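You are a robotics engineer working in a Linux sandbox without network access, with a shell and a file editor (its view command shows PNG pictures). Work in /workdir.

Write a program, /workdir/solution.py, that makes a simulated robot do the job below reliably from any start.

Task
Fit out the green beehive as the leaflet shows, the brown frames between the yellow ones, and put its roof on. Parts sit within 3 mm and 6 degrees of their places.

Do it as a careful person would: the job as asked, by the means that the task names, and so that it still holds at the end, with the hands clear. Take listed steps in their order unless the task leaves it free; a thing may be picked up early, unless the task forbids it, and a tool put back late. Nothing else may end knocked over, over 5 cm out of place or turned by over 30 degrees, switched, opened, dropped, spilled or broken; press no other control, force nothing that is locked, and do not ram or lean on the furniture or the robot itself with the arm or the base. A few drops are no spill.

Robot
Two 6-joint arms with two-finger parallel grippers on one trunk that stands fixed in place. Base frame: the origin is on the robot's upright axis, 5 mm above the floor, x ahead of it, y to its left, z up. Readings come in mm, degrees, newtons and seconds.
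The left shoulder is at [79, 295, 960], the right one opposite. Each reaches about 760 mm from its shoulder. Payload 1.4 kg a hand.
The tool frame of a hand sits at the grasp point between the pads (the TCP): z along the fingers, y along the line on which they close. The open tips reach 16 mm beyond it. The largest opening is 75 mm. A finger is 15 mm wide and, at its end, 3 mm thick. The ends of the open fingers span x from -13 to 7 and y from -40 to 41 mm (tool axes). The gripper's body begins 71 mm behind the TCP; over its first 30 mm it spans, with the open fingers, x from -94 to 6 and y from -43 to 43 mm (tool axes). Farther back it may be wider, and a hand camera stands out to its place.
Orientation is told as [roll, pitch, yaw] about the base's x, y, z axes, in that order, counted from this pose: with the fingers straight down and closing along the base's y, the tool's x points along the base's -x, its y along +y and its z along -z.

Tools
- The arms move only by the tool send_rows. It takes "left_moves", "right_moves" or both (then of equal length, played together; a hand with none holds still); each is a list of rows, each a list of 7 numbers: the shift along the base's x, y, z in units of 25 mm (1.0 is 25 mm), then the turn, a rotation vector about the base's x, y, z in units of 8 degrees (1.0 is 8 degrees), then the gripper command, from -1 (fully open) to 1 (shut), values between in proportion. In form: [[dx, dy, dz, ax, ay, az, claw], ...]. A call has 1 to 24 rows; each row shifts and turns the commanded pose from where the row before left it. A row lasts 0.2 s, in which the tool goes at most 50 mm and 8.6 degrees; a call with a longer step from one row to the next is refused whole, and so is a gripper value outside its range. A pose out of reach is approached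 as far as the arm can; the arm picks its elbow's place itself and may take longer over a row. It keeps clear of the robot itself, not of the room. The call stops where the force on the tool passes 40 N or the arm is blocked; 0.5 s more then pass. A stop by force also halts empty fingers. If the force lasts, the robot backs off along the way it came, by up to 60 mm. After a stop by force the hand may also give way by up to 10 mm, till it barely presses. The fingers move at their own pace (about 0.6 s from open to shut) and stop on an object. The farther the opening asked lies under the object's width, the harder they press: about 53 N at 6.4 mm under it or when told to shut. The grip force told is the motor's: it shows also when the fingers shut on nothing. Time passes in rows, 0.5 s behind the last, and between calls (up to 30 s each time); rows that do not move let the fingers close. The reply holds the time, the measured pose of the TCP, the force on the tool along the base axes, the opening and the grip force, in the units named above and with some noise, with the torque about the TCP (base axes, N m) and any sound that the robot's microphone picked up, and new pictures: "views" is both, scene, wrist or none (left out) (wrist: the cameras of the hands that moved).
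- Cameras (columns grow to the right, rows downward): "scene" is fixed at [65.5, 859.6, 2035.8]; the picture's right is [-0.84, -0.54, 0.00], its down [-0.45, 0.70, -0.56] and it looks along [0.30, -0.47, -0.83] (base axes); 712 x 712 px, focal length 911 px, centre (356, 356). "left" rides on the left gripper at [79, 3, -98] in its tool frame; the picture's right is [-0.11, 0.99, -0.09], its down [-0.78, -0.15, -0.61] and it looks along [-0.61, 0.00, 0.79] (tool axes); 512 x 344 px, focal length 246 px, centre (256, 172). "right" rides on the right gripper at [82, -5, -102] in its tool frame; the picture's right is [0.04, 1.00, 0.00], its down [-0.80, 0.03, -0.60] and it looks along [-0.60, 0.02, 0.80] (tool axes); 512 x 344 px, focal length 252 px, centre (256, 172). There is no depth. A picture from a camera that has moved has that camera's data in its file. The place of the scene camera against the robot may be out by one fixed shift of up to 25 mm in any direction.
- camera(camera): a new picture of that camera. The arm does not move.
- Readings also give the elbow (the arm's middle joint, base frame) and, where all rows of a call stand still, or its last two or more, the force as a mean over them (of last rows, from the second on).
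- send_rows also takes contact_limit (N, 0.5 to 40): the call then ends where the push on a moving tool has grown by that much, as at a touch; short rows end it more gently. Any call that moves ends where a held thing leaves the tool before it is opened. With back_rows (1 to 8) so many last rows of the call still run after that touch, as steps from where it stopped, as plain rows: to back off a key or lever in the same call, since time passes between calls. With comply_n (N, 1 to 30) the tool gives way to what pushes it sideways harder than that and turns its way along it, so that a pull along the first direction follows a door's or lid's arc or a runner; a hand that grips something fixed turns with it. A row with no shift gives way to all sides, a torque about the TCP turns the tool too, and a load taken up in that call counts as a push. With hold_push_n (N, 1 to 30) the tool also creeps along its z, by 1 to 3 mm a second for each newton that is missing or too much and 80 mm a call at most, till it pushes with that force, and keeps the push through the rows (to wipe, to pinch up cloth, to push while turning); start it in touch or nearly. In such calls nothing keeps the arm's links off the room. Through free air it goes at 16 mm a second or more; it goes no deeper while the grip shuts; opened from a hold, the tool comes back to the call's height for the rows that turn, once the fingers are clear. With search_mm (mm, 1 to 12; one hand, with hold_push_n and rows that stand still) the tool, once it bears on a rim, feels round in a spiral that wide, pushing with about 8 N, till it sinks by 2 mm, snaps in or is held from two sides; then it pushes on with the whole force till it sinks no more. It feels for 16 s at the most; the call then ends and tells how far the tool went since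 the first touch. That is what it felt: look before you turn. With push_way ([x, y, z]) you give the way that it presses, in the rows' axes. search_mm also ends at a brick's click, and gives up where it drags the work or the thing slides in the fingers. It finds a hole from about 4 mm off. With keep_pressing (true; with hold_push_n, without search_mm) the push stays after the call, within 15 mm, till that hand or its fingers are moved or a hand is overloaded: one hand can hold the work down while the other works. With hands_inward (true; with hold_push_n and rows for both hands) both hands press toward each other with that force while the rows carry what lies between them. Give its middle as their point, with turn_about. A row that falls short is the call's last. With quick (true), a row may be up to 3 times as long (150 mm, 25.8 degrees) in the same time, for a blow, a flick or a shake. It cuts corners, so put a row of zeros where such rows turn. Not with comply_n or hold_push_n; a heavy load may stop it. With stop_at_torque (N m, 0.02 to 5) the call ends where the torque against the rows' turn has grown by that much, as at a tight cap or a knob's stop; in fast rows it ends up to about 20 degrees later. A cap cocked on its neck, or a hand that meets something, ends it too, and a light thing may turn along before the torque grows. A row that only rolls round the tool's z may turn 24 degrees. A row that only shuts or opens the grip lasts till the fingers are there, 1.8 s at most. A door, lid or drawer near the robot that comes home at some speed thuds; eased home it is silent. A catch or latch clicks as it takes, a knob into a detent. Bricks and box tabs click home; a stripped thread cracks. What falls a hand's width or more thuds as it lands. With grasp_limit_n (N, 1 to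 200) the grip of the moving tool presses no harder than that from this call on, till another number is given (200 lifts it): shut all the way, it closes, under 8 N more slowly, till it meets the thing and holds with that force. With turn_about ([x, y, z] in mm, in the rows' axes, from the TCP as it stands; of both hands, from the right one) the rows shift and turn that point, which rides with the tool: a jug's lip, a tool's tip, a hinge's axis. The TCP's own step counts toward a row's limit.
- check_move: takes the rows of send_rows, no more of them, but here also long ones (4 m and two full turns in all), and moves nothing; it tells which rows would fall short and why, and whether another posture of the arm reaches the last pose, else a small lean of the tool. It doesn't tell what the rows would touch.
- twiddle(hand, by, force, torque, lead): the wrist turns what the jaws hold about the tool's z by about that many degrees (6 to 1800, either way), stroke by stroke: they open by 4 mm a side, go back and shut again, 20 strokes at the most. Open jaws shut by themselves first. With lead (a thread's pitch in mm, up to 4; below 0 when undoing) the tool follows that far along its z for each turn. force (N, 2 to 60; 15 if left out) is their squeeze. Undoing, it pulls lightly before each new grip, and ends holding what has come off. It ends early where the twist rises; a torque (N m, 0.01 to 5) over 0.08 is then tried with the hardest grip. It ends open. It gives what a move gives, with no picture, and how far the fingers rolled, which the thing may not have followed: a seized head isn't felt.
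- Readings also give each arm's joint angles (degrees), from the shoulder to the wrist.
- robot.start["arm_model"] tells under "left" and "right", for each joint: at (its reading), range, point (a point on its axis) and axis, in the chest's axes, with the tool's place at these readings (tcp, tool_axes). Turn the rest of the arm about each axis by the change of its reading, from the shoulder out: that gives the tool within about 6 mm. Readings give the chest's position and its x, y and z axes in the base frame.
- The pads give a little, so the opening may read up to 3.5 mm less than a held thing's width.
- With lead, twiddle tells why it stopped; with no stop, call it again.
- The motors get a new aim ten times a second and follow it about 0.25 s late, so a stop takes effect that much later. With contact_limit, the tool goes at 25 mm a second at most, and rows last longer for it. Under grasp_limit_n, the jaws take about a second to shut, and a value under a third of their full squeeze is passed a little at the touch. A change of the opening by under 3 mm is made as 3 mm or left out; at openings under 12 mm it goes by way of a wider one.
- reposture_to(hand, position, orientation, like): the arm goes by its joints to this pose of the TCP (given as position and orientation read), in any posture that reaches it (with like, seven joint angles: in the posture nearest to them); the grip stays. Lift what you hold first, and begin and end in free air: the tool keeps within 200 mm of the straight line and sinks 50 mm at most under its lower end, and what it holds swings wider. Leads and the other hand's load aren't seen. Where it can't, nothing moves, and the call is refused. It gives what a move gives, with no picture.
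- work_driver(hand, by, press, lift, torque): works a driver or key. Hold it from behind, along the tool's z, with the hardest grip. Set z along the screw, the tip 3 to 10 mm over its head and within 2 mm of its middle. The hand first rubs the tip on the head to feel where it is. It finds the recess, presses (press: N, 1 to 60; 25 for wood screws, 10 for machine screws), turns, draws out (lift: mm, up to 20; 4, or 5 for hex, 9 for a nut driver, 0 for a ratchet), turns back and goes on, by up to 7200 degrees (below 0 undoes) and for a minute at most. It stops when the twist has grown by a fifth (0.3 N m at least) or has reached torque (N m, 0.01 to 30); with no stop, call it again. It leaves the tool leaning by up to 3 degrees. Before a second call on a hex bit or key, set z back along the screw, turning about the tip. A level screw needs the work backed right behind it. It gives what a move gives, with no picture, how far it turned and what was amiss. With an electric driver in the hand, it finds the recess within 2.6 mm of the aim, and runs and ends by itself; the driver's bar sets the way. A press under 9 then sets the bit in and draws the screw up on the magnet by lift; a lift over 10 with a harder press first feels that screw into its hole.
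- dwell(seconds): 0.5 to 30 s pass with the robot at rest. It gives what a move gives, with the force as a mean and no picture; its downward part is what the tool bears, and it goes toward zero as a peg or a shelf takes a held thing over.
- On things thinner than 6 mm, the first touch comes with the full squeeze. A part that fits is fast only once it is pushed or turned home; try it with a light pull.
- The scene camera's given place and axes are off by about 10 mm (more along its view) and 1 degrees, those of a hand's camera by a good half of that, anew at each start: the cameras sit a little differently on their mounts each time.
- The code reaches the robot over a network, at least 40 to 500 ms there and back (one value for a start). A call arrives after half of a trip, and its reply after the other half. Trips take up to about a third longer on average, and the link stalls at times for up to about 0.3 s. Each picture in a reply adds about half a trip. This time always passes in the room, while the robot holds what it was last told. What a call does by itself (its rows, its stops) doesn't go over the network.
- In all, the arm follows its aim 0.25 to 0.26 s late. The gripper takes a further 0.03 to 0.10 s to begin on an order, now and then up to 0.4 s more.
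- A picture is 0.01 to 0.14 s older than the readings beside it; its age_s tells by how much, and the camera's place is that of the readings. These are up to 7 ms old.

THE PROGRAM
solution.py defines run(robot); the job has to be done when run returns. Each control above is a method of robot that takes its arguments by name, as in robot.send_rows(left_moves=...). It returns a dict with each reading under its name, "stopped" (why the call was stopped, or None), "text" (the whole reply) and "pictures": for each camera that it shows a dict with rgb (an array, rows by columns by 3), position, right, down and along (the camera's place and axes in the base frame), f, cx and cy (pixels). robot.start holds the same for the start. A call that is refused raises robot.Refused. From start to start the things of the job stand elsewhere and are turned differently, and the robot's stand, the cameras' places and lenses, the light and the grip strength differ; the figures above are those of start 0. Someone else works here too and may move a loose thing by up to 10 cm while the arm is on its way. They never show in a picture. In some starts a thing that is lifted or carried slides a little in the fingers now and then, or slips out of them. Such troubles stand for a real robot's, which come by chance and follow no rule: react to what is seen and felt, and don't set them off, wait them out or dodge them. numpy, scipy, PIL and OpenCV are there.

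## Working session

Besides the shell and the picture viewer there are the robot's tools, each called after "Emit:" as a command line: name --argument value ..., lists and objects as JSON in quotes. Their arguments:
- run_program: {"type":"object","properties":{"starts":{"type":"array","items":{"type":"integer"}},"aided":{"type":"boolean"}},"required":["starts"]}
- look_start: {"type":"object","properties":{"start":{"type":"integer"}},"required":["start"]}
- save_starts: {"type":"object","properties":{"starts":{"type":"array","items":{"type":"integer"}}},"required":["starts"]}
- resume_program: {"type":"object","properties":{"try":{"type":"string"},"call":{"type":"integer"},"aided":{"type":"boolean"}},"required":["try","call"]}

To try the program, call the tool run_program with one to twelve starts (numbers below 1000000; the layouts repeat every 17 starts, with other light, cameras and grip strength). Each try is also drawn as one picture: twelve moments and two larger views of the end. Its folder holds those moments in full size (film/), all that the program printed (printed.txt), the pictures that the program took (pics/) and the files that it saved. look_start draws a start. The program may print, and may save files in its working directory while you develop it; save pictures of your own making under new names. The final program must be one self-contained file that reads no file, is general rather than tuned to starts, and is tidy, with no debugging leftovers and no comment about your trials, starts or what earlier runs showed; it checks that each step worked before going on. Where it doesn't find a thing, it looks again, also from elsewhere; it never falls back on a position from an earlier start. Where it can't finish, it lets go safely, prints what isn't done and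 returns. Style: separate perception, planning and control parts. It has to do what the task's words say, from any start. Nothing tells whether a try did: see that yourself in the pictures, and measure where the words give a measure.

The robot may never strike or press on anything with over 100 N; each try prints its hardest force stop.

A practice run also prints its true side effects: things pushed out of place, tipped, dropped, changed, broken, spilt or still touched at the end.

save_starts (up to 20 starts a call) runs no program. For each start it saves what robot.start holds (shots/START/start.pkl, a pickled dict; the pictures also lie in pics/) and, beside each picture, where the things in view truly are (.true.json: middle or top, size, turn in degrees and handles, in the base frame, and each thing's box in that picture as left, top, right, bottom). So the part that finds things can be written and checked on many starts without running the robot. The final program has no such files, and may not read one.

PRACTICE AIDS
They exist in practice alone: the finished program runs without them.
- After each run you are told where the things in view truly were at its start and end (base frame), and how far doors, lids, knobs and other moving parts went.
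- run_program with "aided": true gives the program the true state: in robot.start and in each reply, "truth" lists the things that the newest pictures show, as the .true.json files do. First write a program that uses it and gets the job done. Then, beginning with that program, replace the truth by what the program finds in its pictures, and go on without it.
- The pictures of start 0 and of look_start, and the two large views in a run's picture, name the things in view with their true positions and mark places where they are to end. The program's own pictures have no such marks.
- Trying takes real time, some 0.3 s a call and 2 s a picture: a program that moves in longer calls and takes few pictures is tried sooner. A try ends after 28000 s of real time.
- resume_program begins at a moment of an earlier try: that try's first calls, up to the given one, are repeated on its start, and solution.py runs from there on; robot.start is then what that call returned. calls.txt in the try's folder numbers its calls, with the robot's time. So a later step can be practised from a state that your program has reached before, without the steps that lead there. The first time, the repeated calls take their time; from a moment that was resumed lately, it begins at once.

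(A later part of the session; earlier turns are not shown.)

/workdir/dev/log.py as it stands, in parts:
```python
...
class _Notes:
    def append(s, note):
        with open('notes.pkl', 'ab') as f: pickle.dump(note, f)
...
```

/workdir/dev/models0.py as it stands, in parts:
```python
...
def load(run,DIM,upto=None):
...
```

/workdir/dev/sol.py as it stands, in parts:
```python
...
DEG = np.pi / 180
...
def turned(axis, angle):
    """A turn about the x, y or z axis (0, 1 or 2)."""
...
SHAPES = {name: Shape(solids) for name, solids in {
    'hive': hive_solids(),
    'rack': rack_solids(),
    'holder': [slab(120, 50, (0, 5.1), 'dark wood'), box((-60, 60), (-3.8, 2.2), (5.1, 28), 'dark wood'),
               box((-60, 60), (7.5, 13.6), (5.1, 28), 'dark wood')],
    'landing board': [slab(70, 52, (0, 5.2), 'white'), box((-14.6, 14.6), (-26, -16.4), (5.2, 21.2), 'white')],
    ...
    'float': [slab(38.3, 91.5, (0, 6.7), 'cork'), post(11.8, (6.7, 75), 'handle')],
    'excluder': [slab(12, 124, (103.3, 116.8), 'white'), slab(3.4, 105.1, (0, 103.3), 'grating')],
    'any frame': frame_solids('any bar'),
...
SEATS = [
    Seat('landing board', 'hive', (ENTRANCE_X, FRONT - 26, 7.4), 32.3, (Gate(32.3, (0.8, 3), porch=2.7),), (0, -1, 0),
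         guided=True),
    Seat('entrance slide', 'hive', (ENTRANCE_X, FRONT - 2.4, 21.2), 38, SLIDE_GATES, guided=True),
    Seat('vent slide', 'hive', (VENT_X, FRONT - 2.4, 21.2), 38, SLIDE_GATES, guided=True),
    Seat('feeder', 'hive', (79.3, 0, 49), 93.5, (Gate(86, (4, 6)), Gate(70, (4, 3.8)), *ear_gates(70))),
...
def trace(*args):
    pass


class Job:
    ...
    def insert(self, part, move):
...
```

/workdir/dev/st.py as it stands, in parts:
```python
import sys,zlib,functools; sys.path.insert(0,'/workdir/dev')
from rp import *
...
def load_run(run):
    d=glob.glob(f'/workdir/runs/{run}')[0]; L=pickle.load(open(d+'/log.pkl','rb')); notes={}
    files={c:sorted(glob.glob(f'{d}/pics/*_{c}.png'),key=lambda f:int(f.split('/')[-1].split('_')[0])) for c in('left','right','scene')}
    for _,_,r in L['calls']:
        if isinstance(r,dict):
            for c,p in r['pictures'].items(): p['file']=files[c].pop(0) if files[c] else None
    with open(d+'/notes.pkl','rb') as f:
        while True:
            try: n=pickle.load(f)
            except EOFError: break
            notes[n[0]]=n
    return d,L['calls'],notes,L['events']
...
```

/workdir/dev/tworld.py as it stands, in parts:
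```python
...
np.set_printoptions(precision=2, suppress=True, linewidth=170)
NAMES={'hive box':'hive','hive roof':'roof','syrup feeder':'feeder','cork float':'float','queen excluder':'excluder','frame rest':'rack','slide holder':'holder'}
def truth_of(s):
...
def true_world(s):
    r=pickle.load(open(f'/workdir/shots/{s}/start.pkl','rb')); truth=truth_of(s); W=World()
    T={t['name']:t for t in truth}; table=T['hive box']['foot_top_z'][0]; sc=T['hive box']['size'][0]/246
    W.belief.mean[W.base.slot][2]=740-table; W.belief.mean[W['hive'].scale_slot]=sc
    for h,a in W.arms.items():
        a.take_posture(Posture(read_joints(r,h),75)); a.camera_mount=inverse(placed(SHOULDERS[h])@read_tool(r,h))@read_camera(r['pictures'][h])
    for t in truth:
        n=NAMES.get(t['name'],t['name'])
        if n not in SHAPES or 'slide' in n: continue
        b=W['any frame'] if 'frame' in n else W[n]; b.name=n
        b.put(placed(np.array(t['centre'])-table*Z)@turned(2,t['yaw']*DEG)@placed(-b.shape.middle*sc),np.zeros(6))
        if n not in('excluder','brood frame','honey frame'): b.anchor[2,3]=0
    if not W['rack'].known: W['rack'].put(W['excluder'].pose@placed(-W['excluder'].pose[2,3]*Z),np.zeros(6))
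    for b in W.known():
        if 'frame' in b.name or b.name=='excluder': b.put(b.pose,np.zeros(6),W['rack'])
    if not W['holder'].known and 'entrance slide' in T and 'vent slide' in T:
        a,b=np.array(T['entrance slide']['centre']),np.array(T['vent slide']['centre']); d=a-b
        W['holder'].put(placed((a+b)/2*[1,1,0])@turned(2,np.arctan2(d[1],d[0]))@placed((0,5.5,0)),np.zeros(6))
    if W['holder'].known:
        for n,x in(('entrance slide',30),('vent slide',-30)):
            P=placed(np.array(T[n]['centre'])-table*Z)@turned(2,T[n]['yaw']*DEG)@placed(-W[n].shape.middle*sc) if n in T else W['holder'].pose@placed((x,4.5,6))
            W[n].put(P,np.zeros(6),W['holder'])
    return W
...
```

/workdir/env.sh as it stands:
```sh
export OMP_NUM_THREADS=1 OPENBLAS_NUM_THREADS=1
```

View /workdir/tmp/a.png

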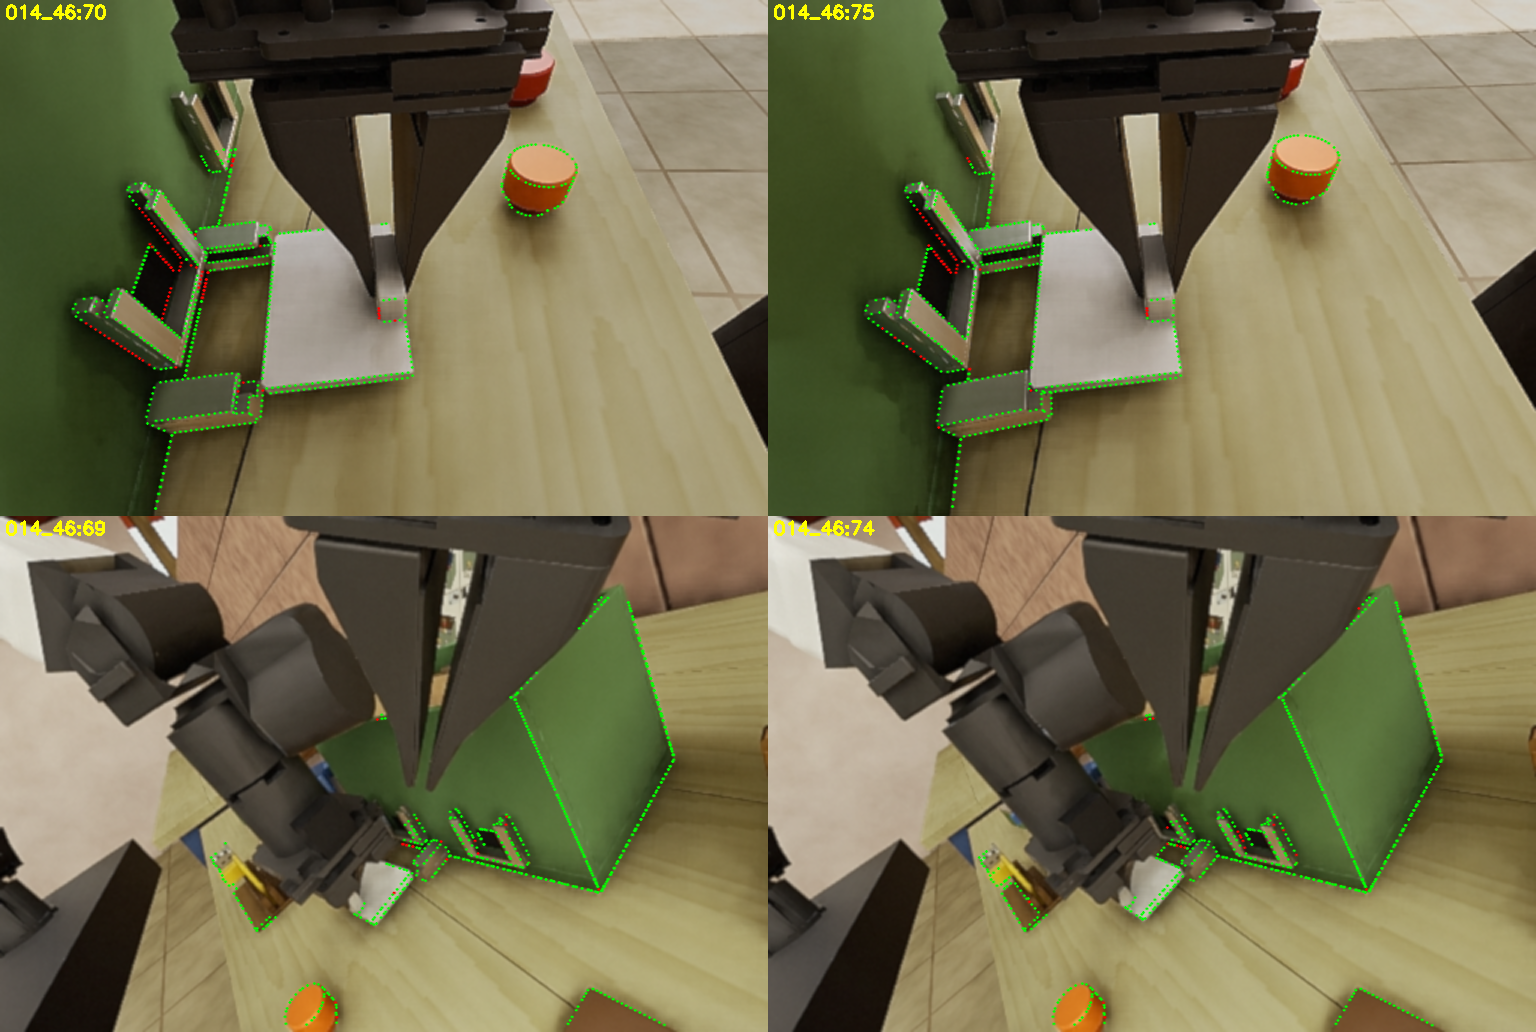

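```bash
cd /workdir && . ./env.sh; cat > tmp/rel.py <<'E'
import sys; sys.path.insert(0,'/workdir/dev')
from st import *
N={'hive':'hive box','roof':'hive roof','feeder':'syrup feeder','float':'cork float','excluder':'queen excluder'}
out={}
for d in sorted(glob.glob('/workdir/runs/'+sys.argv[1].replace('_','_start'))):
    L=pickle.load(open(d+'/log.pkl','rb')); T={}
    for l in open(d+'/trace.txt'):
        if 'SEATED' in l:
            i=int(l.split()[0]); name=l.split('SEATED ')[1].split(' [')[0]; tr=sum([L['calls'][k][2].get('truth') or [] for k in (i,i-1)],[])
            H=[t for t in tr if t['name']=='hive box']; P=[t for t in tr if t['name']==N.get(name,name)]
            if H and P:
                H=H[0]; sc=H['size'][0]/246; rel=[turned(2,-H['yaw']*DEG)[:3,:3]@(np.array(p['centre'])-(*H['centre'][:2],H['foot_top_z'][0]))/sc+SHAPES['hive'].middle*(1,1,0) for p in P]
                es=[(r-SHAPES[name].middle-np.array(s.place)-(np.array([x for x in SEATS if x.part==s.host][0].place) if s.host!='hive' else 0)) for r in rel for s in SEATS if s.part==name]
                out.setdefault(name,[]).append(d.split('start')[1]+str(min(es,key=length).round(1))+'b'+l.split(name)[1].split(']')[0].rsplit(' ',3)[0][1:]+']')
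for k,v in out.items(): print(k,' '.join(v).replace('  ',' ').replace('[ ','['))
E
python tmp/rel.py '014_*'; grep -n -A14 "MOVE ('float'" runs/014_start42/trace.txt | head -24 | cut -d- -f2- | cut -c1-160; grep -B4 -A2 "SETBACK the feeder" runs/014_start45/trace.txt | cut -c1-160; grep -B3 -A1 "SETBACK the left" runs/014_start38/trace.txt | cut -c1-160
```

```text
landing board 37[1. -0.8 1.7]b[0.5 -0.2 0.6] 38[0.3 -0.5 1.8]b[0.5 -0.2 0.6] 39[-0.5 -0.1 1.2]b[0.0 -0.9 0.2] 41[0.7 -1.5 1.1]b[0.7 0.2 0.8] 42[0.7 -1.2 0.6]b[0.8 -1.0 0.3] 43[-0. -1.3 1.1]b[0.1 -0.6 0.4] 45[-0.3 -0.8 1. ]b[-0.3 -0.7 0.4] 47[-0.4 -1.8 0.6]b[0.4 -0.3 0.3] 51[0.7 -1.2 1.4]b[0.2 -0.1 0.9]
entrance slide 37[1. -0.8 1. ]b[0.2 -0.8 0.9] 38[-1. -1.  1.2]b[-0.0 0.1 1.1] 39[0.7 -0.7 0.5]b[0.3 0.5 0.6] 41[0.8 -1.7 1.5]b[0.5 0.2 0.6] 42[-0.4 -0.8 0.1]b[-0.8 -0.6 0.6] 43[0. -1.6 1.3]b[0.1 0.0 0.4] 45[-0.3 -1.2 1.1]b[0.2 0.7 0.7] 47[0. -1.4 0.5]b[0.1 -0.9 1.1] 51[-0.3 -1.1 0.2]b[-0.1 0.3 0.4]
vent slide 37[-0.3 -0.8 1. ]b[-0.2 0.1 0.6] 38[-0.9 -1.4 1.2]b[0.1 0.2 0.8] 39[-0.4 -1.7 0.5]b[0.2 -0.2 1.2] 41[1.4 -1.3 1.5]b[0.3 -0.3 1.4] 42[-0.2 -1.4 0.1]b[-0.1 0.2 0.3] 43[0.3 -1.2 1.3]b[0.4 -0.1 1.0] 45[-0.2 -1.5 1.1]b[0.5 0.2 0.9] 47[-0.2 -2.2 0.5]b[0.1 -1.5 1.9]
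feeder 37[0.4 0.6 0.7]b[0.1 0.6 0.4] 38[0.3 0.9 1. ]b[1.0 0.3 0.4] 39[0.4 0.3 0.3]b[0.3 -0.0 0.5] 41[-0.3 0.3 1. ]b[0.3 -0.0 0.5] 42[0.4 -0.1 0.5]b[0.9 -0.4 0.1] 43[-0.9 1.6 0.7]b[0.4 0.2 -0.3] 45[0.4 0.9 0.3]b[-0.4 -0.1 0.3] 47[1. -0.1 0.1]b[-1.5 -0.2 0.5]
float 37[0.4 -1.4 2.6]b[-1.0 -2.4 2.6] 37[1.4 -0.4 2.6]b[-0.5 0.1 2.3] 38[-1.2 2.6 3. ]b[0.9 -3.3 3.2] 39[-1.5 2.4 2.2]b[-1.6 2.1 2.0] 41[-0.5 2.2 3. ]b[-0.5 3.2 1.6] 42[-1.6 0.3 2.4]b[1.4 -1.5 2.3] 45[-0.6 1.7 2.3]b[-0.9 2.4 2.6] 47[1.9 1.8 2.1]b[-1.1 -4.9 1.2]
excluder 37[-0.9 1.6 0.7]b[-1.3 1.5 0.4]
brood frame 37[-0.7 -0.4 0.7]b[-0.0 -0.7 -0.4] 37[0.3 -0.4 0.7]b[-0.4 0.0 0.8]
honey frame 37[-0.4 0.6 0.7]b[0.6 0.5 -0.2] 37[0.5 0.6 0.7]b[-0.3 -0.1 0.1]
crown board 37[1. 0.6 1.1]b[0.6 0.1 0.1]
feed bung 37[-1.7 1.  1.7]b[-0.4 -0.2 -0.4]
cell plug 37[0.1 1.6 1.8]b[0.1 -0.1 0.0]
71:392 MOVE ('float', 'l60 w13 [0.0 0.0 71.8]', 8.4, 'seat') cpu 139 sim 647 wall 1139
409    before grasp [0.9 -0.1 -0.2 -0.1 0.1 0.3] gap 34.2 float:0.75/109
412    lifted [0.7 -0.1 0.3 -0.1 0.6 0.6] gap 11.6 float:0.78/90
418 lookout [-15.  37.  63.  78.  51. -97.]
423     hover 87.2 aim [0. 0.] [-1.1 -1.7 91.7] [-0.5 0.4 -0.3] max 92.2 hive:0.70/205 float:0.74/83
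430     lined [0.2 0.4] [0.7 1.0 94.4] [0.2 -0.3 -0.1] max 94.7 
433     stroke [-0.3 -0.3 83.8] [-0.4 0.2 -0.4] max 84.1 hive:0.70/204 float:0.75/79
438     home [-0.2 0.8 2.3] [0.5 -0.1 -0.1] max 2.8 hive:0.82/76
441     home [1.9 3.6 2.6] [1.1 -0.5 -0.1] max 3.7 hive:0.80/73
444     home [1.9 3.3 2.7] [1.6 -0.6 0.1] max 4.3 hive:0.83/73
445 SETBACK the float does not go home
0.4 72.4]', 7.3, 'seat') cpu 144 sim 729 wall 1251
449 lookout [ -15.   30.   65.   77.   47. -109.]
454     hover 87.2 aim [0. 0.] [-0.6 -2.0 95.8] [-0.5 -0.1 -0.7] max 96.3 hive:0.73/148 float:0.74/80
459     lined [-0.  -0.2] [0.2 0.1 91.2] [-0.4 -0.3 -0.3] max 91.7 
462     stroke [-0.8 -0.9 82.4] [-0.9 0.1 -0.4] max 83.2 hive:0.78/211 float:0.76/80
467     home [1.5 2.0 2.7] [0.6 -0.3 -0.0] max 3.3 hive:0.84/73 vent :0.49/30
470     home [2.0 3.2 3.2] [1.4 -0.5 0.0] max 4.6 hive:0.84/73 vent :0.37/29
473     home [2.1 4.1 2.7] [1.3 -0.6 0.0] max 4.0 hive:0.86/72
474 SETBACK the float does not go home
0.6 72.4]', 10.4, 'seat') cpu 148 sim 775 wall 1330
478 lookout [ -12.   27.   65.   77.   42. -102.]
483     hover 87.2 aim [0. 0.] [-0.8 -0.2 89.6] [-0.5 -0.2 -0.4] max 90.2 hive:0.74/132 float:0.70/81
486     lined [0.2 0.6] [0.5 1.0 91.6] [0.2 0.1 -0.4] max 91.7 
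326     stroke [-0.2 -1.4 19.9] [-0.9 -0.5 0.0] max 21.2 hive:0.70/410 feede:0.53/116
330 shifted? hive 2 True [-2. -1.  0.]
330     hover 7.1 aim [0. 0.] [0.5 -4.0 13.2] [-0.8 -0.7 -0.1] max 14.4 hive:0.50/355 feede:0.66/96
339     lined [ 0.9 -2.6] [0.6 -1.8 12.0] [-0.2 -0.8 0.0] max 12.5 
344 SETBACK the feeder is not where it was
354 MOVE ('feeder', 'r33 w4 [23.8 -1.8 76.3]', 1.4, 'seat') cpu 103 sim 612 wall 1014
361 lookout [ -29.   35.   88.    3.  -30. -107.]
--
406 shifted? hive 2 True [ 0. -0.  0.]
406     hover 7.1 aim [-0.3  0.1] [1.6 0.1 9.5] [-0.4 -0.4 0.4] max 10.1 hive:0.53/356 feede:0.56/96
410     lined [ 0.1 -0.7] [-0.2 0.0 12.0] [-0.4 0.3 -0.1] max 12.5 
414     stroke [-0.1 -0.9 0.8] [-1.5 -0.2 -0.4] max 2.6 hive:0.67/338 feede:0.44/60
418 SETBACK the feeder is not where it was
428 MOVE ('feeder', 'r33 w4 [23.5 -1.8 75.8]', 4.4, 'seat') cpu 118 sim 721 wall 1167
431 lookout [-33.  35.  87.   4. -21. -89.]
--
460 shifted? hive 2 True [ 0. -0.  0.]
461     hover 7.1 aim [0. 0.] [0.7 0.7 12.5] [-0.2 -0.0 0.1] max 12.8 hive:0.64/371 feede:0.66/103
463     lined [-0.1 -0.1] [-0.5 0.6 12.6] [-0.1 0.3 0.0] max 12.9 
467     stroke [-0.4 0.0 0.9] [-1.1 -0.1 -0.3] max 2.3 hive:0.66/334 feede:0.48/68
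471 SETBACK the feeder is not where it was
483 MOVE ('feeder', 'r28 w4 [23.5 -0.9 76.9]', 16.4, 'table') cpu 130 sim 811 wall 1294
495 MOVE ('feeder', 'r28 w2 [23.4 15.8 76.0]', 1.0, 'seat') cpu 132 sim 832 wall 1319
227     home [-0.5 0.1 1.0] [0.0 -0.2 0.2] max 1.1 hive:0.80/398 entra:0.82/43
232   SEATED entrance slide [-0.0 0.1 1.1 -0.2 -0.4 0.4] hive:0.79/453 entra:0.75/42
232 MOVE ('vent slide', 'r36 w24 [0.0 -10.2 53.8]', 15.1, 'l96 w4 [0.0 0.0 9.1]') cpu 83 sim 403 wall 664
234 SETBACK the left arm was stopped: out of reach
234 MOVE ('vent slide', 'r36 w24 [0.0 -10.2 53.8]', 15.8, 'l-112 w4 [0.0 0.0 9.1]') cpu 86 sim 413 wall 674
```

```bash
cd /workdir && . ./env.sh; python dev/st.py 1.5 014_45:330 014_45:344 014_45:329 014_42:438
```

```text
(no output)
```

View /workdir/tmp/a.png

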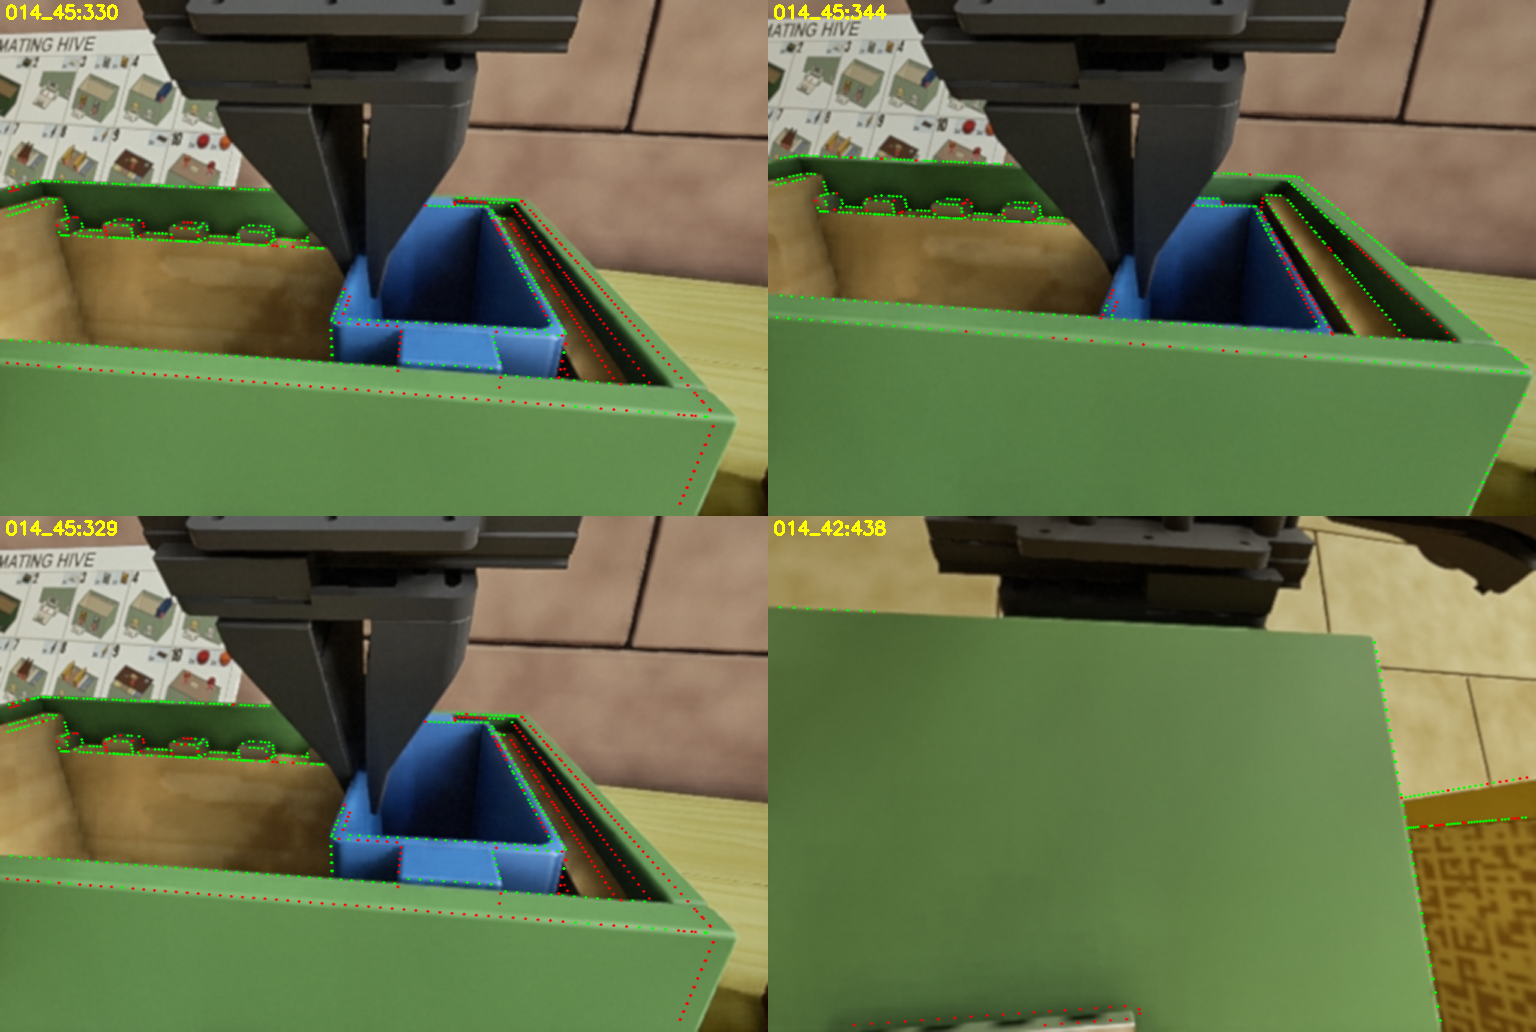

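```bash
cd /workdir && . ./env.sh; grep -A22 "MOVE ('roof'" runs/014_start37/trace.txt | head -26 | cut -c1-150; echo; grep -A12 "MOVE ('entrance" runs/014_start47/trace.txt | head -20 | cut -c1-150; echo; grep -B1 -A8 "MOVE ('vent" runs/014_start51/trace.txt | head -9 | cut -c1-150
```

```text
1032 MOVE ('roof', 'l44 w16 [0.0 0.0 53.3]', 12.3, 'r72 w16 [30.5 0.0 53.3]') cpu 204 sim 1704 wall 2353
1046    before grasp [0.2 0.1 -0.1 0.0 0.6 0.2] gap 38.4 roof:0.69/148
1049    lifted [1.1 -0.0 -0.4 0.0 0.7 0.1] gap 18.1 roof:0.71/145
1069    before grasp [-1.2 0.1 -0.6 0.5 0.3 0.0] gap 38.0 roof:0.63/126
1074 MOVE ('roof', 'r72 w19 [31.8 0.1 53.1]', 2.6, 'seat') cpu 208 sim 1776 wall 2436
1082 lookout [-47.  18.  93.  37.  40.  70.]
1087     caught [-1.8 1.4 31.6] [0.9 1.0 0.3] max 35.2 hive:0.68/74 crown:0.40/77 feed :0.31/44 roof:0.73/184
1088 SETBACK the roof catches on something
1088 MOVE ('roof', 'r68 w19 [32.2 0.0 45.0]', 3.4, 'seat') cpu 210 sim 1807 wall 2473
1093 lookout [-50.   9. 101.  38.  39.  47.]
1097     caught [-2.0 1.1 30.9] [0.3 0.9 0.0] max 33.4 hive:0.63/76 crown:0.32/72 feed :0.23/50 roof:0.70/177
1098 SETBACK the roof catches on something
1098 MOVE ('roof', 'r68 w19 [32.1 0.0 45.1]', 6.4, 'seat') cpu 211 sim 1830 wall 2499
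1103 lookout [-45.  10. 106.  25.  35.  49.]
1107     caught [-1.7 0.4 29.7] [0.9 1.0 0.5] max 33.2 hive:0.63/77 crown:0.27/78 feed :0.16/48 roof:0.71/176
1108 SETBACK the roof catches on something
1108 MOVE ('roof', 'r69 w19 [32.2 0.3 45.7]', 11.4, 'seat') cpu 213 sim 1852 wall 2527
1113 lookout [-46.  18.  90.  41.  37.  60.]
1120 SETBACK the roof is not where it was
1131 MOVE ('roof', 'r72 w19 [31.0 0.7 51.6]', 18.6, 'seat') cpu 217 sim 1909 wall 2595
1140 lookout [-48.  10. 109.  21.  40.  60.]
1146     hover 12.7 aim [0. 0.] [0.4 -1.9 13.4] [-0.7 -0.6 0.2] max 15.8 hive:0.02/12 roof:0.68/76
1153     lined [-0.3 -0.1] [-0.7 0.9 20.4] [-0.2 -0.3 -0.1] max 21.4 
1157     stroke [0.6 -1.0 9.0] [-1.4 -0.7 0.2] max 12.7 roof:0.61/39
1161 shifted? hive 2 True [ 0.  6. -0.]
1161     hover 12.7 aim [0.3 0.2] [-1.0 0.0 15.7] [-0.7 -0.8 0.0] max 18.5 hive:0.39/50 crown:0.22/74 roof:0.70/104

102 MOVE ('entrance slide', 'l44 w13 [0.0 -13.5 50.3]', 4.2, 'seat') cpu 59 sim 178 wall 432
113 shifted? holder 2 False [0. 0. 0.]
116 shifted? holder 2 False [0. 0. 0.]
119 shifted? holder 2 False [0. 0. 0.]
124    before grasp [-1.3 0.4 -1.8 0.4 0.5 -0.2] gap 34.6 holde:0.20/140 entra:0.47/31
127    lifted [-1.4 0.0 -2.2 0.4 0.1 0.1] gap 12.7 holde:0.22/92 entra:0.75/66
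135 lookout [ 41.  27.  74.  49.  22. 105.]
141     hover 36.8 aim [0. 0.] [0.3 -1.4 41.6] [0.1 0.1 -0.1] max 41.6 hive:0.77/530 holde:0.41/103 entra:0.84/70
146     lined [ 0.  -0.4] [0.3 -0.0 41.4] [0.1 -0.5 0.8] max 41.6 
150     stroke [0.9 -2.1 36.2] [-4.9 -5.0 0.4] max 38.9 hive:0.75/558 holde:0.43/104 entra:0.79/68
153     hover 36.8 aim [-0.   0.3] [0.8 -0.8 42.1] [0.1 0.0 0.1] max 42.2 hive:0.77/520 holde:0.42/106 entra:0.84/70
156     lined [-0.2 -0. ] [0.0 0.4 41.4] [0.5 0.5 0.3] max 41.7 
160     stroke [1.1 -1.7 36.0] [-4.6 -4.5 -0.1] max 38.4 hive:0.76/583 holde:0.42/106 entra:0.79/70
--
234 MOVE ('entrance slide', 'l44 w14 [-0.2 -12.9 47.4]', 3.5, 'seat') cpu 74 sim 335 wall 670
239 lookout [36. 27. 93. 25. 35. 98.]
245     hover 36.8 aim [0. 0.] [-1.1 -0.5 42.3] [0.3 0.1 0.1] max 42.4 hive:0.76/513 holde:0.43/114 entra:0.83/69
252     lined [-0.3 -0.3] [-0.0 0.2 42.4] [0.4 -0.2 0.3] max 42.6 
256     stroke [-0.3 -1.6 36.3] [-5.2 -5.1 -0.3] max 39.1 hive:0.76/588 holde:0.41/117 entra:0.78/64
259     hover 36.8 aim [0.2 0.1] [-0.5 -1.4 40.1] [-0.3 0.3 -0.2] max 40.3 hive:0.77/561 holde:0.42/114 entra:0.82/68

180   SEATED entrance slide [-0.1 0.3 0.4 0.5 0.0 -0.1] hive:0.76/528 landi:0.17/22 entra:0.75/38 vent :0.16/37
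203 MOVE ('vent slide', 'l-12 w14 [0.0 -14.4 53.7]', 13.3, 'r72 w41 [0.0 0.0 12.4]') cpu 79 sim 455 wall 677
212 SETBACK the vent slide is not where it was
230 SETBACK the vent slide is lost
241 MOVE ('vent slide', 'l48 w41 [0.0 0.0 52.6]', 12.0, 'r68 w14 [0.0 -14.4 53.7]') cpu 96 sim 573 wall 783
246 shifted? vent slide 2 False [0. 0. 0.]
250 shifted? vent slide 2 False [0. 0. 0.]
250 SETBACK the vent slide is not where it was
268 SETBACK the vent slide is lost
```

```bash
cd /workdir && . ./env.sh; python tmp/jc.py 014_37 1078 1098; cat > tmp/tz.py <<'E'
import sys; sys.path.insert(0,'/workdir/dev')
from st import *
run=sys.argv[1].replace('_','_start'); d,calls,notes,ev=load_run(run); last={}
for i in range(int(sys.argv[2]),min(len(calls),int(sys.argv[3])+1)):
    r=calls[i][2]
    for t in (r.get('truth') or []) if isinstance(r,dict) else []:
        if any(k in t['name'] for k in sys.argv[4:]):
            v=(t['centre'],t['yaw'],t['foot_top_z'])
            if last.get(t['name'])!=v: print(i,t['name'],*v)
            last[t['name']]=v
E
python tmp/tz.py 014_37 1078 1160 roof; python tmp/tz.py 014_51 0 200 vent; grep -A3 "MOVE ('entr" runs/014_start51/trace.txt | cut -c1-150; python dev/st.py 1.5 014_37:1084 014_37:1087 014_37:1086 014_37:1145
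```

```text
1078 r 13 dq [-11.2   10.95 -30.51  -6.44  16.07  -3.6 ] q-c [-0.03  0.64  1.66  2.61 -2.26 -0.11] [-0.6, -0.5, -3.3] 18.1
1081 r 7 dq [ -4.16  25.37 -23.71   0.21   7.62   0.5 ] q-c [-0.    1.12  0.77  2.91 -2.79  0.14] [-4.0, -0.1, -3.3] 18.1
1083 l 5 dq [-0.14  0.03 -0.09  0.01  0.01 -0.06] q-c [-0.1  -0.02  0.19 -0.13 -0.1  -0.12] [0.0, 0.2, -0.1] 4.2
1084 l 14 dq [-51.62  10.2   -3.58 -22.47  22.    38.98] q-c [ 0.15 -0.79  0.9   0.35 -0.7  -0.6 ] [-1.7, 0.5, -1.5] 4.2
1085 l 13 dq [-40.49   8.33  -3.09 -18.12  17.79  31.21] q-c [ 0.34 -0.67  0.77  0.11 -0.4  -0.42] [-0.1, 0.6, -0.3] 4.2
1086 r 5 dq [ 0.73  2.78 -4.51  6.9  -2.49  4.02] q-c [-0.54  0.49  2.11  0.88 -1.31 -0.56] [-4.1, -1.7, -3.9] 18.1
1087 r 5 dq [-0.37 -0.58  3.2  -4.    0.4   0.09] q-c [-0.1   2.32 -0.23  2.08 -0.82 -0.54] [3.1, 1.0, -1.8] 18.1
1088 r 6 dq [ 0.11  0.37 -4.87  4.35  0.01 -0.32] q-c [-0.2   0.4   2.59  0.32 -2.   -0.19] [-2.4, -1.8, -3.3] 18.1
1089 l 14 dq [ 49.06  -9.55   3.28  21.31 -20.96 -36.83] q-c [-0.19  0.87 -0.45 -0.74  0.57  0.37] [2.6, -0.9, 1.4] 4.2
1090 l 14 dq [ 43.43  -8.79   3.2   19.3  -18.72 -32.88] q-c [-0.34  0.66 -0.39 -0.66  0.69  0.45] [-0.1, -0.7, 1.0] 4.2
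1092 r 3 dq [ 0.07  1.23 -2.91  3.57 -0.51  0.81] q-c [-0.27  1.04  0.98  1.5  -1.29 -0.13] [-1.9, -0.3, -4.6] 18.1
1094 l 5 dq [-0.02  0.08 -0.08  0.02  0.09 -0.09] q-c [ 0.02  0.06  0.18 -0.15  0.07 -0.14] [-1.0, -0.3, -0.5] 4.2
1095 l 13 dq [-53.92   4.64   1.04 -22.5   21.69  26.41] q-c [ 0.16 -0.9   0.2   0.06 -0.45 -0.36] [1.8, -0.2, 2.0] 4.2
1096 l 12 dq [-41.42   4.31   0.74 -16.75  16.63  20.38] q-c [ 0.34 -0.41  0.45  0.69 -0.61 -0.45] [-0.4, 1.3, 0.4] 4.2
1097 r 7 dq [ 0.16 -1.54  7.7  -7.94  0.38 -1.09] q-c [-0.57  2.46 -0.44  2.1  -0.95 -0.35] [3.8, 0.1, -1.6] 18.1
1098 r 6 dq [-0.02  0.62 -5.02  4.83  0.03 -0.21] q-c [-0.33  0.7   2.34  0.83 -1.97 -0.07] [-2.6, -1.2, -3.9] 18.1
[20. 60. 39. 39. 62. 43.]
1078 hive roof [499.0, 61.0, 1019.0] -92.0 [972.0, 1065.0]
1081 hive roof [576.0, 65.0, 940.0] -90.0 [907.0, 973.0]
1086 hive roof [576.0, 62.0, 921.0] -90.0 [881.0, 962.0]
1087 hive roof [578.0, 63.0, 915.0] -90.0 [876.0, 954.0]
1088 hive roof [578.0, 63.0, 934.0] -90.0 [895.0, 973.0]
1092 hive roof [577.0, 61.0, 932.0] -90.0 [891.0, 972.0]
1097 hive roof [578.0, 63.0, 915.0] -90.0 [876.0, 953.0]
1098 hive roof [577.0, 63.0, 931.0] -90.0 [892.0, 970.0]
1102 hive roof [576.0, 61.0, 930.0] -90.0 [889.0, 971.0]
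1104 hive roof [576.0, 61.0, 930.0] -90.0 [889.0, 972.0]
1105 hive roof [576.0, 61.0, 930.0] -90.0 [889.0, 971.0]
1106 hive roof [576.0, 61.0, 930.0] -90.0 [889.0, 972.0]
1107 hive roof [577.0, 63.0, 914.0] -90.0 [876.0, 952.0]
1108 hive roof [577.0, 63.0, 937.0] -90.0 [899.0, 975.0]
1112 hive roof [577.0, 61.0, 932.0] -90.0 [892.0, 972.0]
1117 hive roof [578.0, 63.0, 913.0] -90.0 [875.0, 950.0]
1120 hive roof [577.0, 63.0, 946.0] -90.0 [909.0, 983.0]
1122 hive roof [548.0, -292.0, 983.0] -142.0 [869.0, 1097.0]
1123 hive roof [220.0, -462.0, 954.0] 138.0 [817.0, 1091.0]
1125 hive roof [220.0, -462.0, 954.0] 137.0 [817.0, 1091.0]
1135 hive roof [450.0, -393.0, 1028.0] -170.0 [910.0, 1146.0]
1136 hive roof [607.0, -50.0, 972.0] -108.0 [917.0, 1028.0]
1139 hive roof [579.0, 62.0, 940.0] -90.0 [908.0, 973.0]
1144 hive roof [576.0, 62.0, 906.0] -90.0 [870.0, 941.0]
1147 hive roof [578.0, 63.0, 910.0] -90.0 [876.0, 945.0]
1148 hive roof [580.0, 63.0, 916.0] -90.0 [881.0, 951.0]
1149 hive roof [580.0, 63.0, 914.0] -90.0 [880.0, 948.0]
1152 hive roof [581.0, 63.0, 913.0] -90.0 [878.0, 948.0]
1153 hive roof [579.0, 63.0, 911.0] -90.0 [877.0, 946.0]
1154 hive roof [577.0, 63.0, 900.0] -90.0 [863.0, 937.0]
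1155 hive roof [577.0, 63.0, 902.0] -90.0 [865.0, 939.0]
1158 hive roof [578.0, 63.0, 909.0] -90.0 [874.0, 944.0]
0 vent slide [511.0, 360.0, 772.0] 152.0 [741.0, 803.0]
99 vent slide [511.0, 361.0, 772.0] 152.0 [741.0, 803.0]
100 vent slide [510.0, 375.0, 756.0] 179.0 [738.0, 774.0]
83 MOVE ('entrance slide', 'l12 w25 [0.0 -10.3 54.7]', 13.4, 'r-88 w4 [0.0 0.0 9.3]') cpu 55 sim 184 wall 368
98    before grasp [0.3 -0.2 -0.5 0.1 0.1 -0.0] gap 46.5 holde:0.69/106 entra:0.77/64
101    lifted [-0.4 -0.2 0.6 -0.1 -0.5 0.1] gap 24.1 entra:0.78/54 vent :0.15/48
124    before grasp [-0.0 -0.6 0.1 0.2 0.7 0.1] gap 26.1 entra:0.73/78
129 MOVE ('entrance slide', 'r-87 w4 [-0.7 0.0 9.4]', 6.6, 'l44 w14 [0.0 -14.4 53.7]') cpu 63 sim 277 wall 475
149    before grasp [-0.3 0.0 1.0 -0.2 0.1 -0.0] gap 36.0 entra:0.80/43
154 MOVE ('entrance slide', 'l45 w14 [-0.1 -15.9 53.5]', 1.5, 'seat') cpu 65 sim 320 wall 542
163 lookout [ 39.  12.  93.  44.  20. 113.]
169     hover 39.2 aim [0. 0.] [0.2 -0.3 44.7] [-0.0 0.0 0.2] max 44.7 hive:0.76/566 entra:0.81/75 vent :0.20/40
169     lined [ 0.2 -0.4] [0.2 -0.3 44.7] [-0.0 0.0 0.2] max 44.7 
```

View /workdir/tmp/a.png

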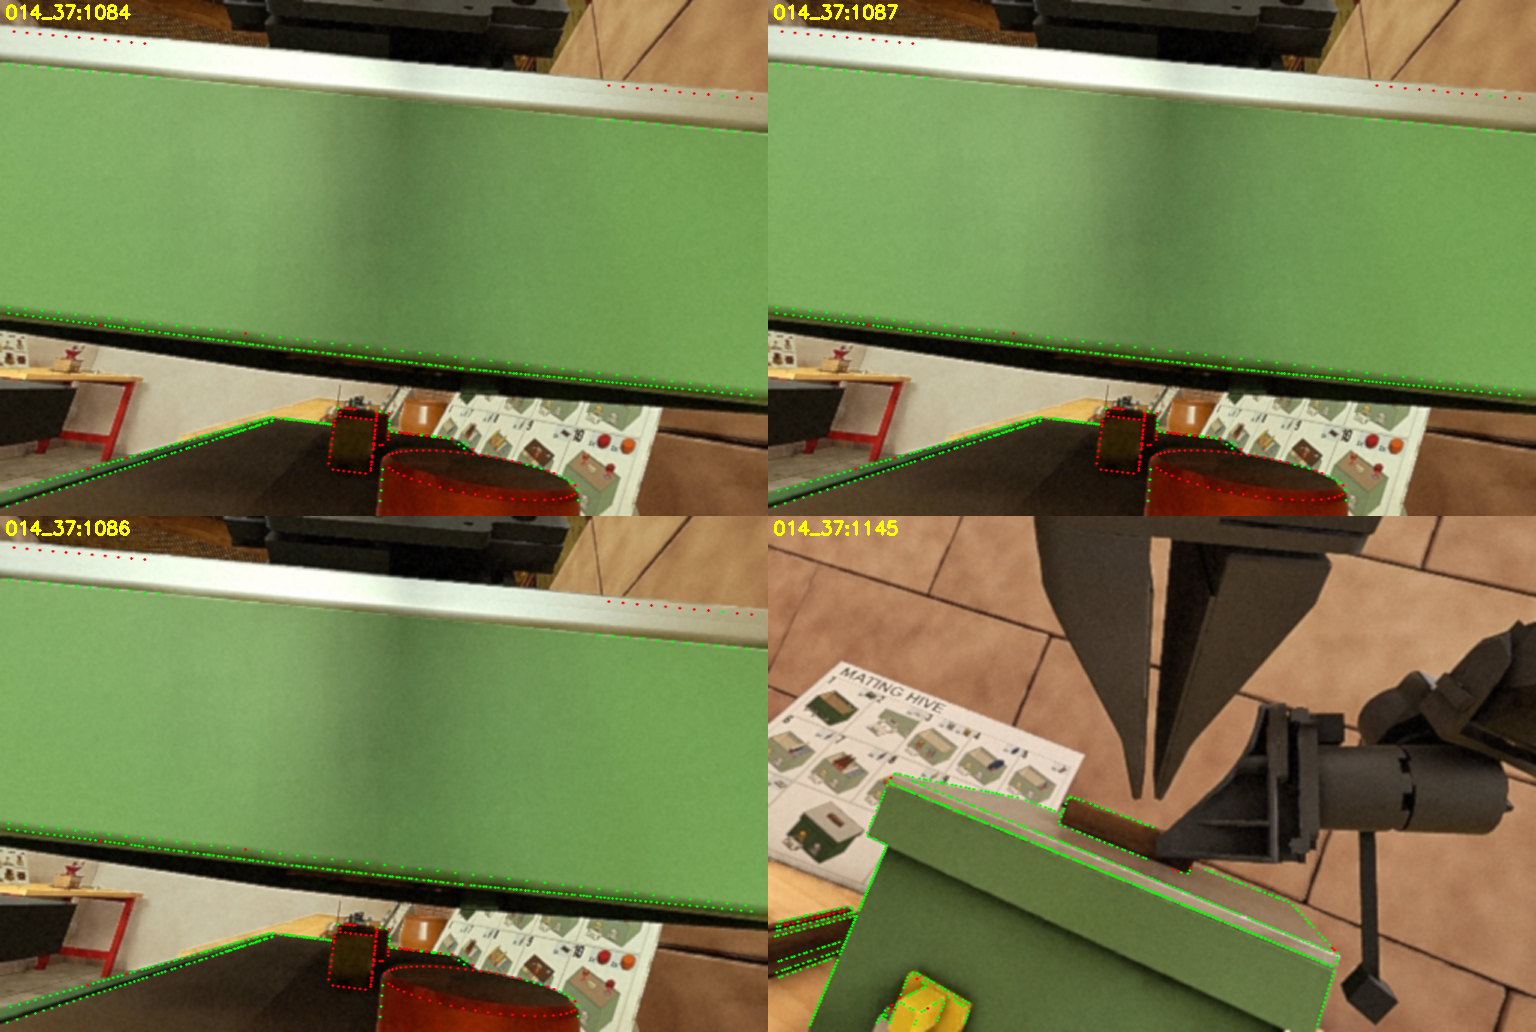

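```bash
cd /workdir && . ./env.sh; python tmp/jc.py 014_51 96 101; python tmp/tz.py 014_51 0 105 holder entrance; python dev/st.py 1.5 014_51:98 014_51:101 014_51:212 014_51:250
```

```text
96 l 6 dq [-0.06  1.4   2.22 -3.87 -0.1  -0.07] q-c [ 0.01 -1.14  0.28  0.4  -0.13 -0.2 ] [-0.9, 0.2, -0.6] 46.5
98 l 2 dq [-0.05 -0.1  -0.   -0.51  0.21  0.25] q-c [ 0.06  0.97  1.06  0.18 -0.42 -0.42] [0.1, 0.0, -1.0] 46.5
99 l 5 dq [-0.03 -0.09 -0.2   0.35 -0.11 -0.05] q-c [ 0.08 -0.12  0.16  0.23 -0.05 -0.12] [-1.2, 0.6, 0.0] 24.1
100 l 24 dq [-0.15 -0.97 -7.03  8.35  0.   -0.02] q-c [-0.04 -0.78  0.72 -0.36 -0.45 -0.47] [0.1, -0.2, 0.3] 24.1
[  5.  61.  42.  65.  -3. -13.]
0 entrance slide [567.0, 350.0, 772.0] -8.0 [741.0, 803.0]
0 slide holder [538.0, 360.0, 750.0] -8.0 [735.0, 764.0]
99 entrance slide [567.0, 350.0, 774.0] -8.0 [742.0, 805.0]
100 entrance slide [566.0, 349.0, 813.0] -8.0 [782.0, 844.0]
100 slide holder [536.0, 359.0, 750.0] -7.0 [735.0, 764.0]
103 entrance slide [530.0, 361.0, 1095.0] 24.0 [1057.0, 1134.0]
104 entrance slide [413.0, 49.0, 928.0] -52.0 [888.0, 967.0]
```

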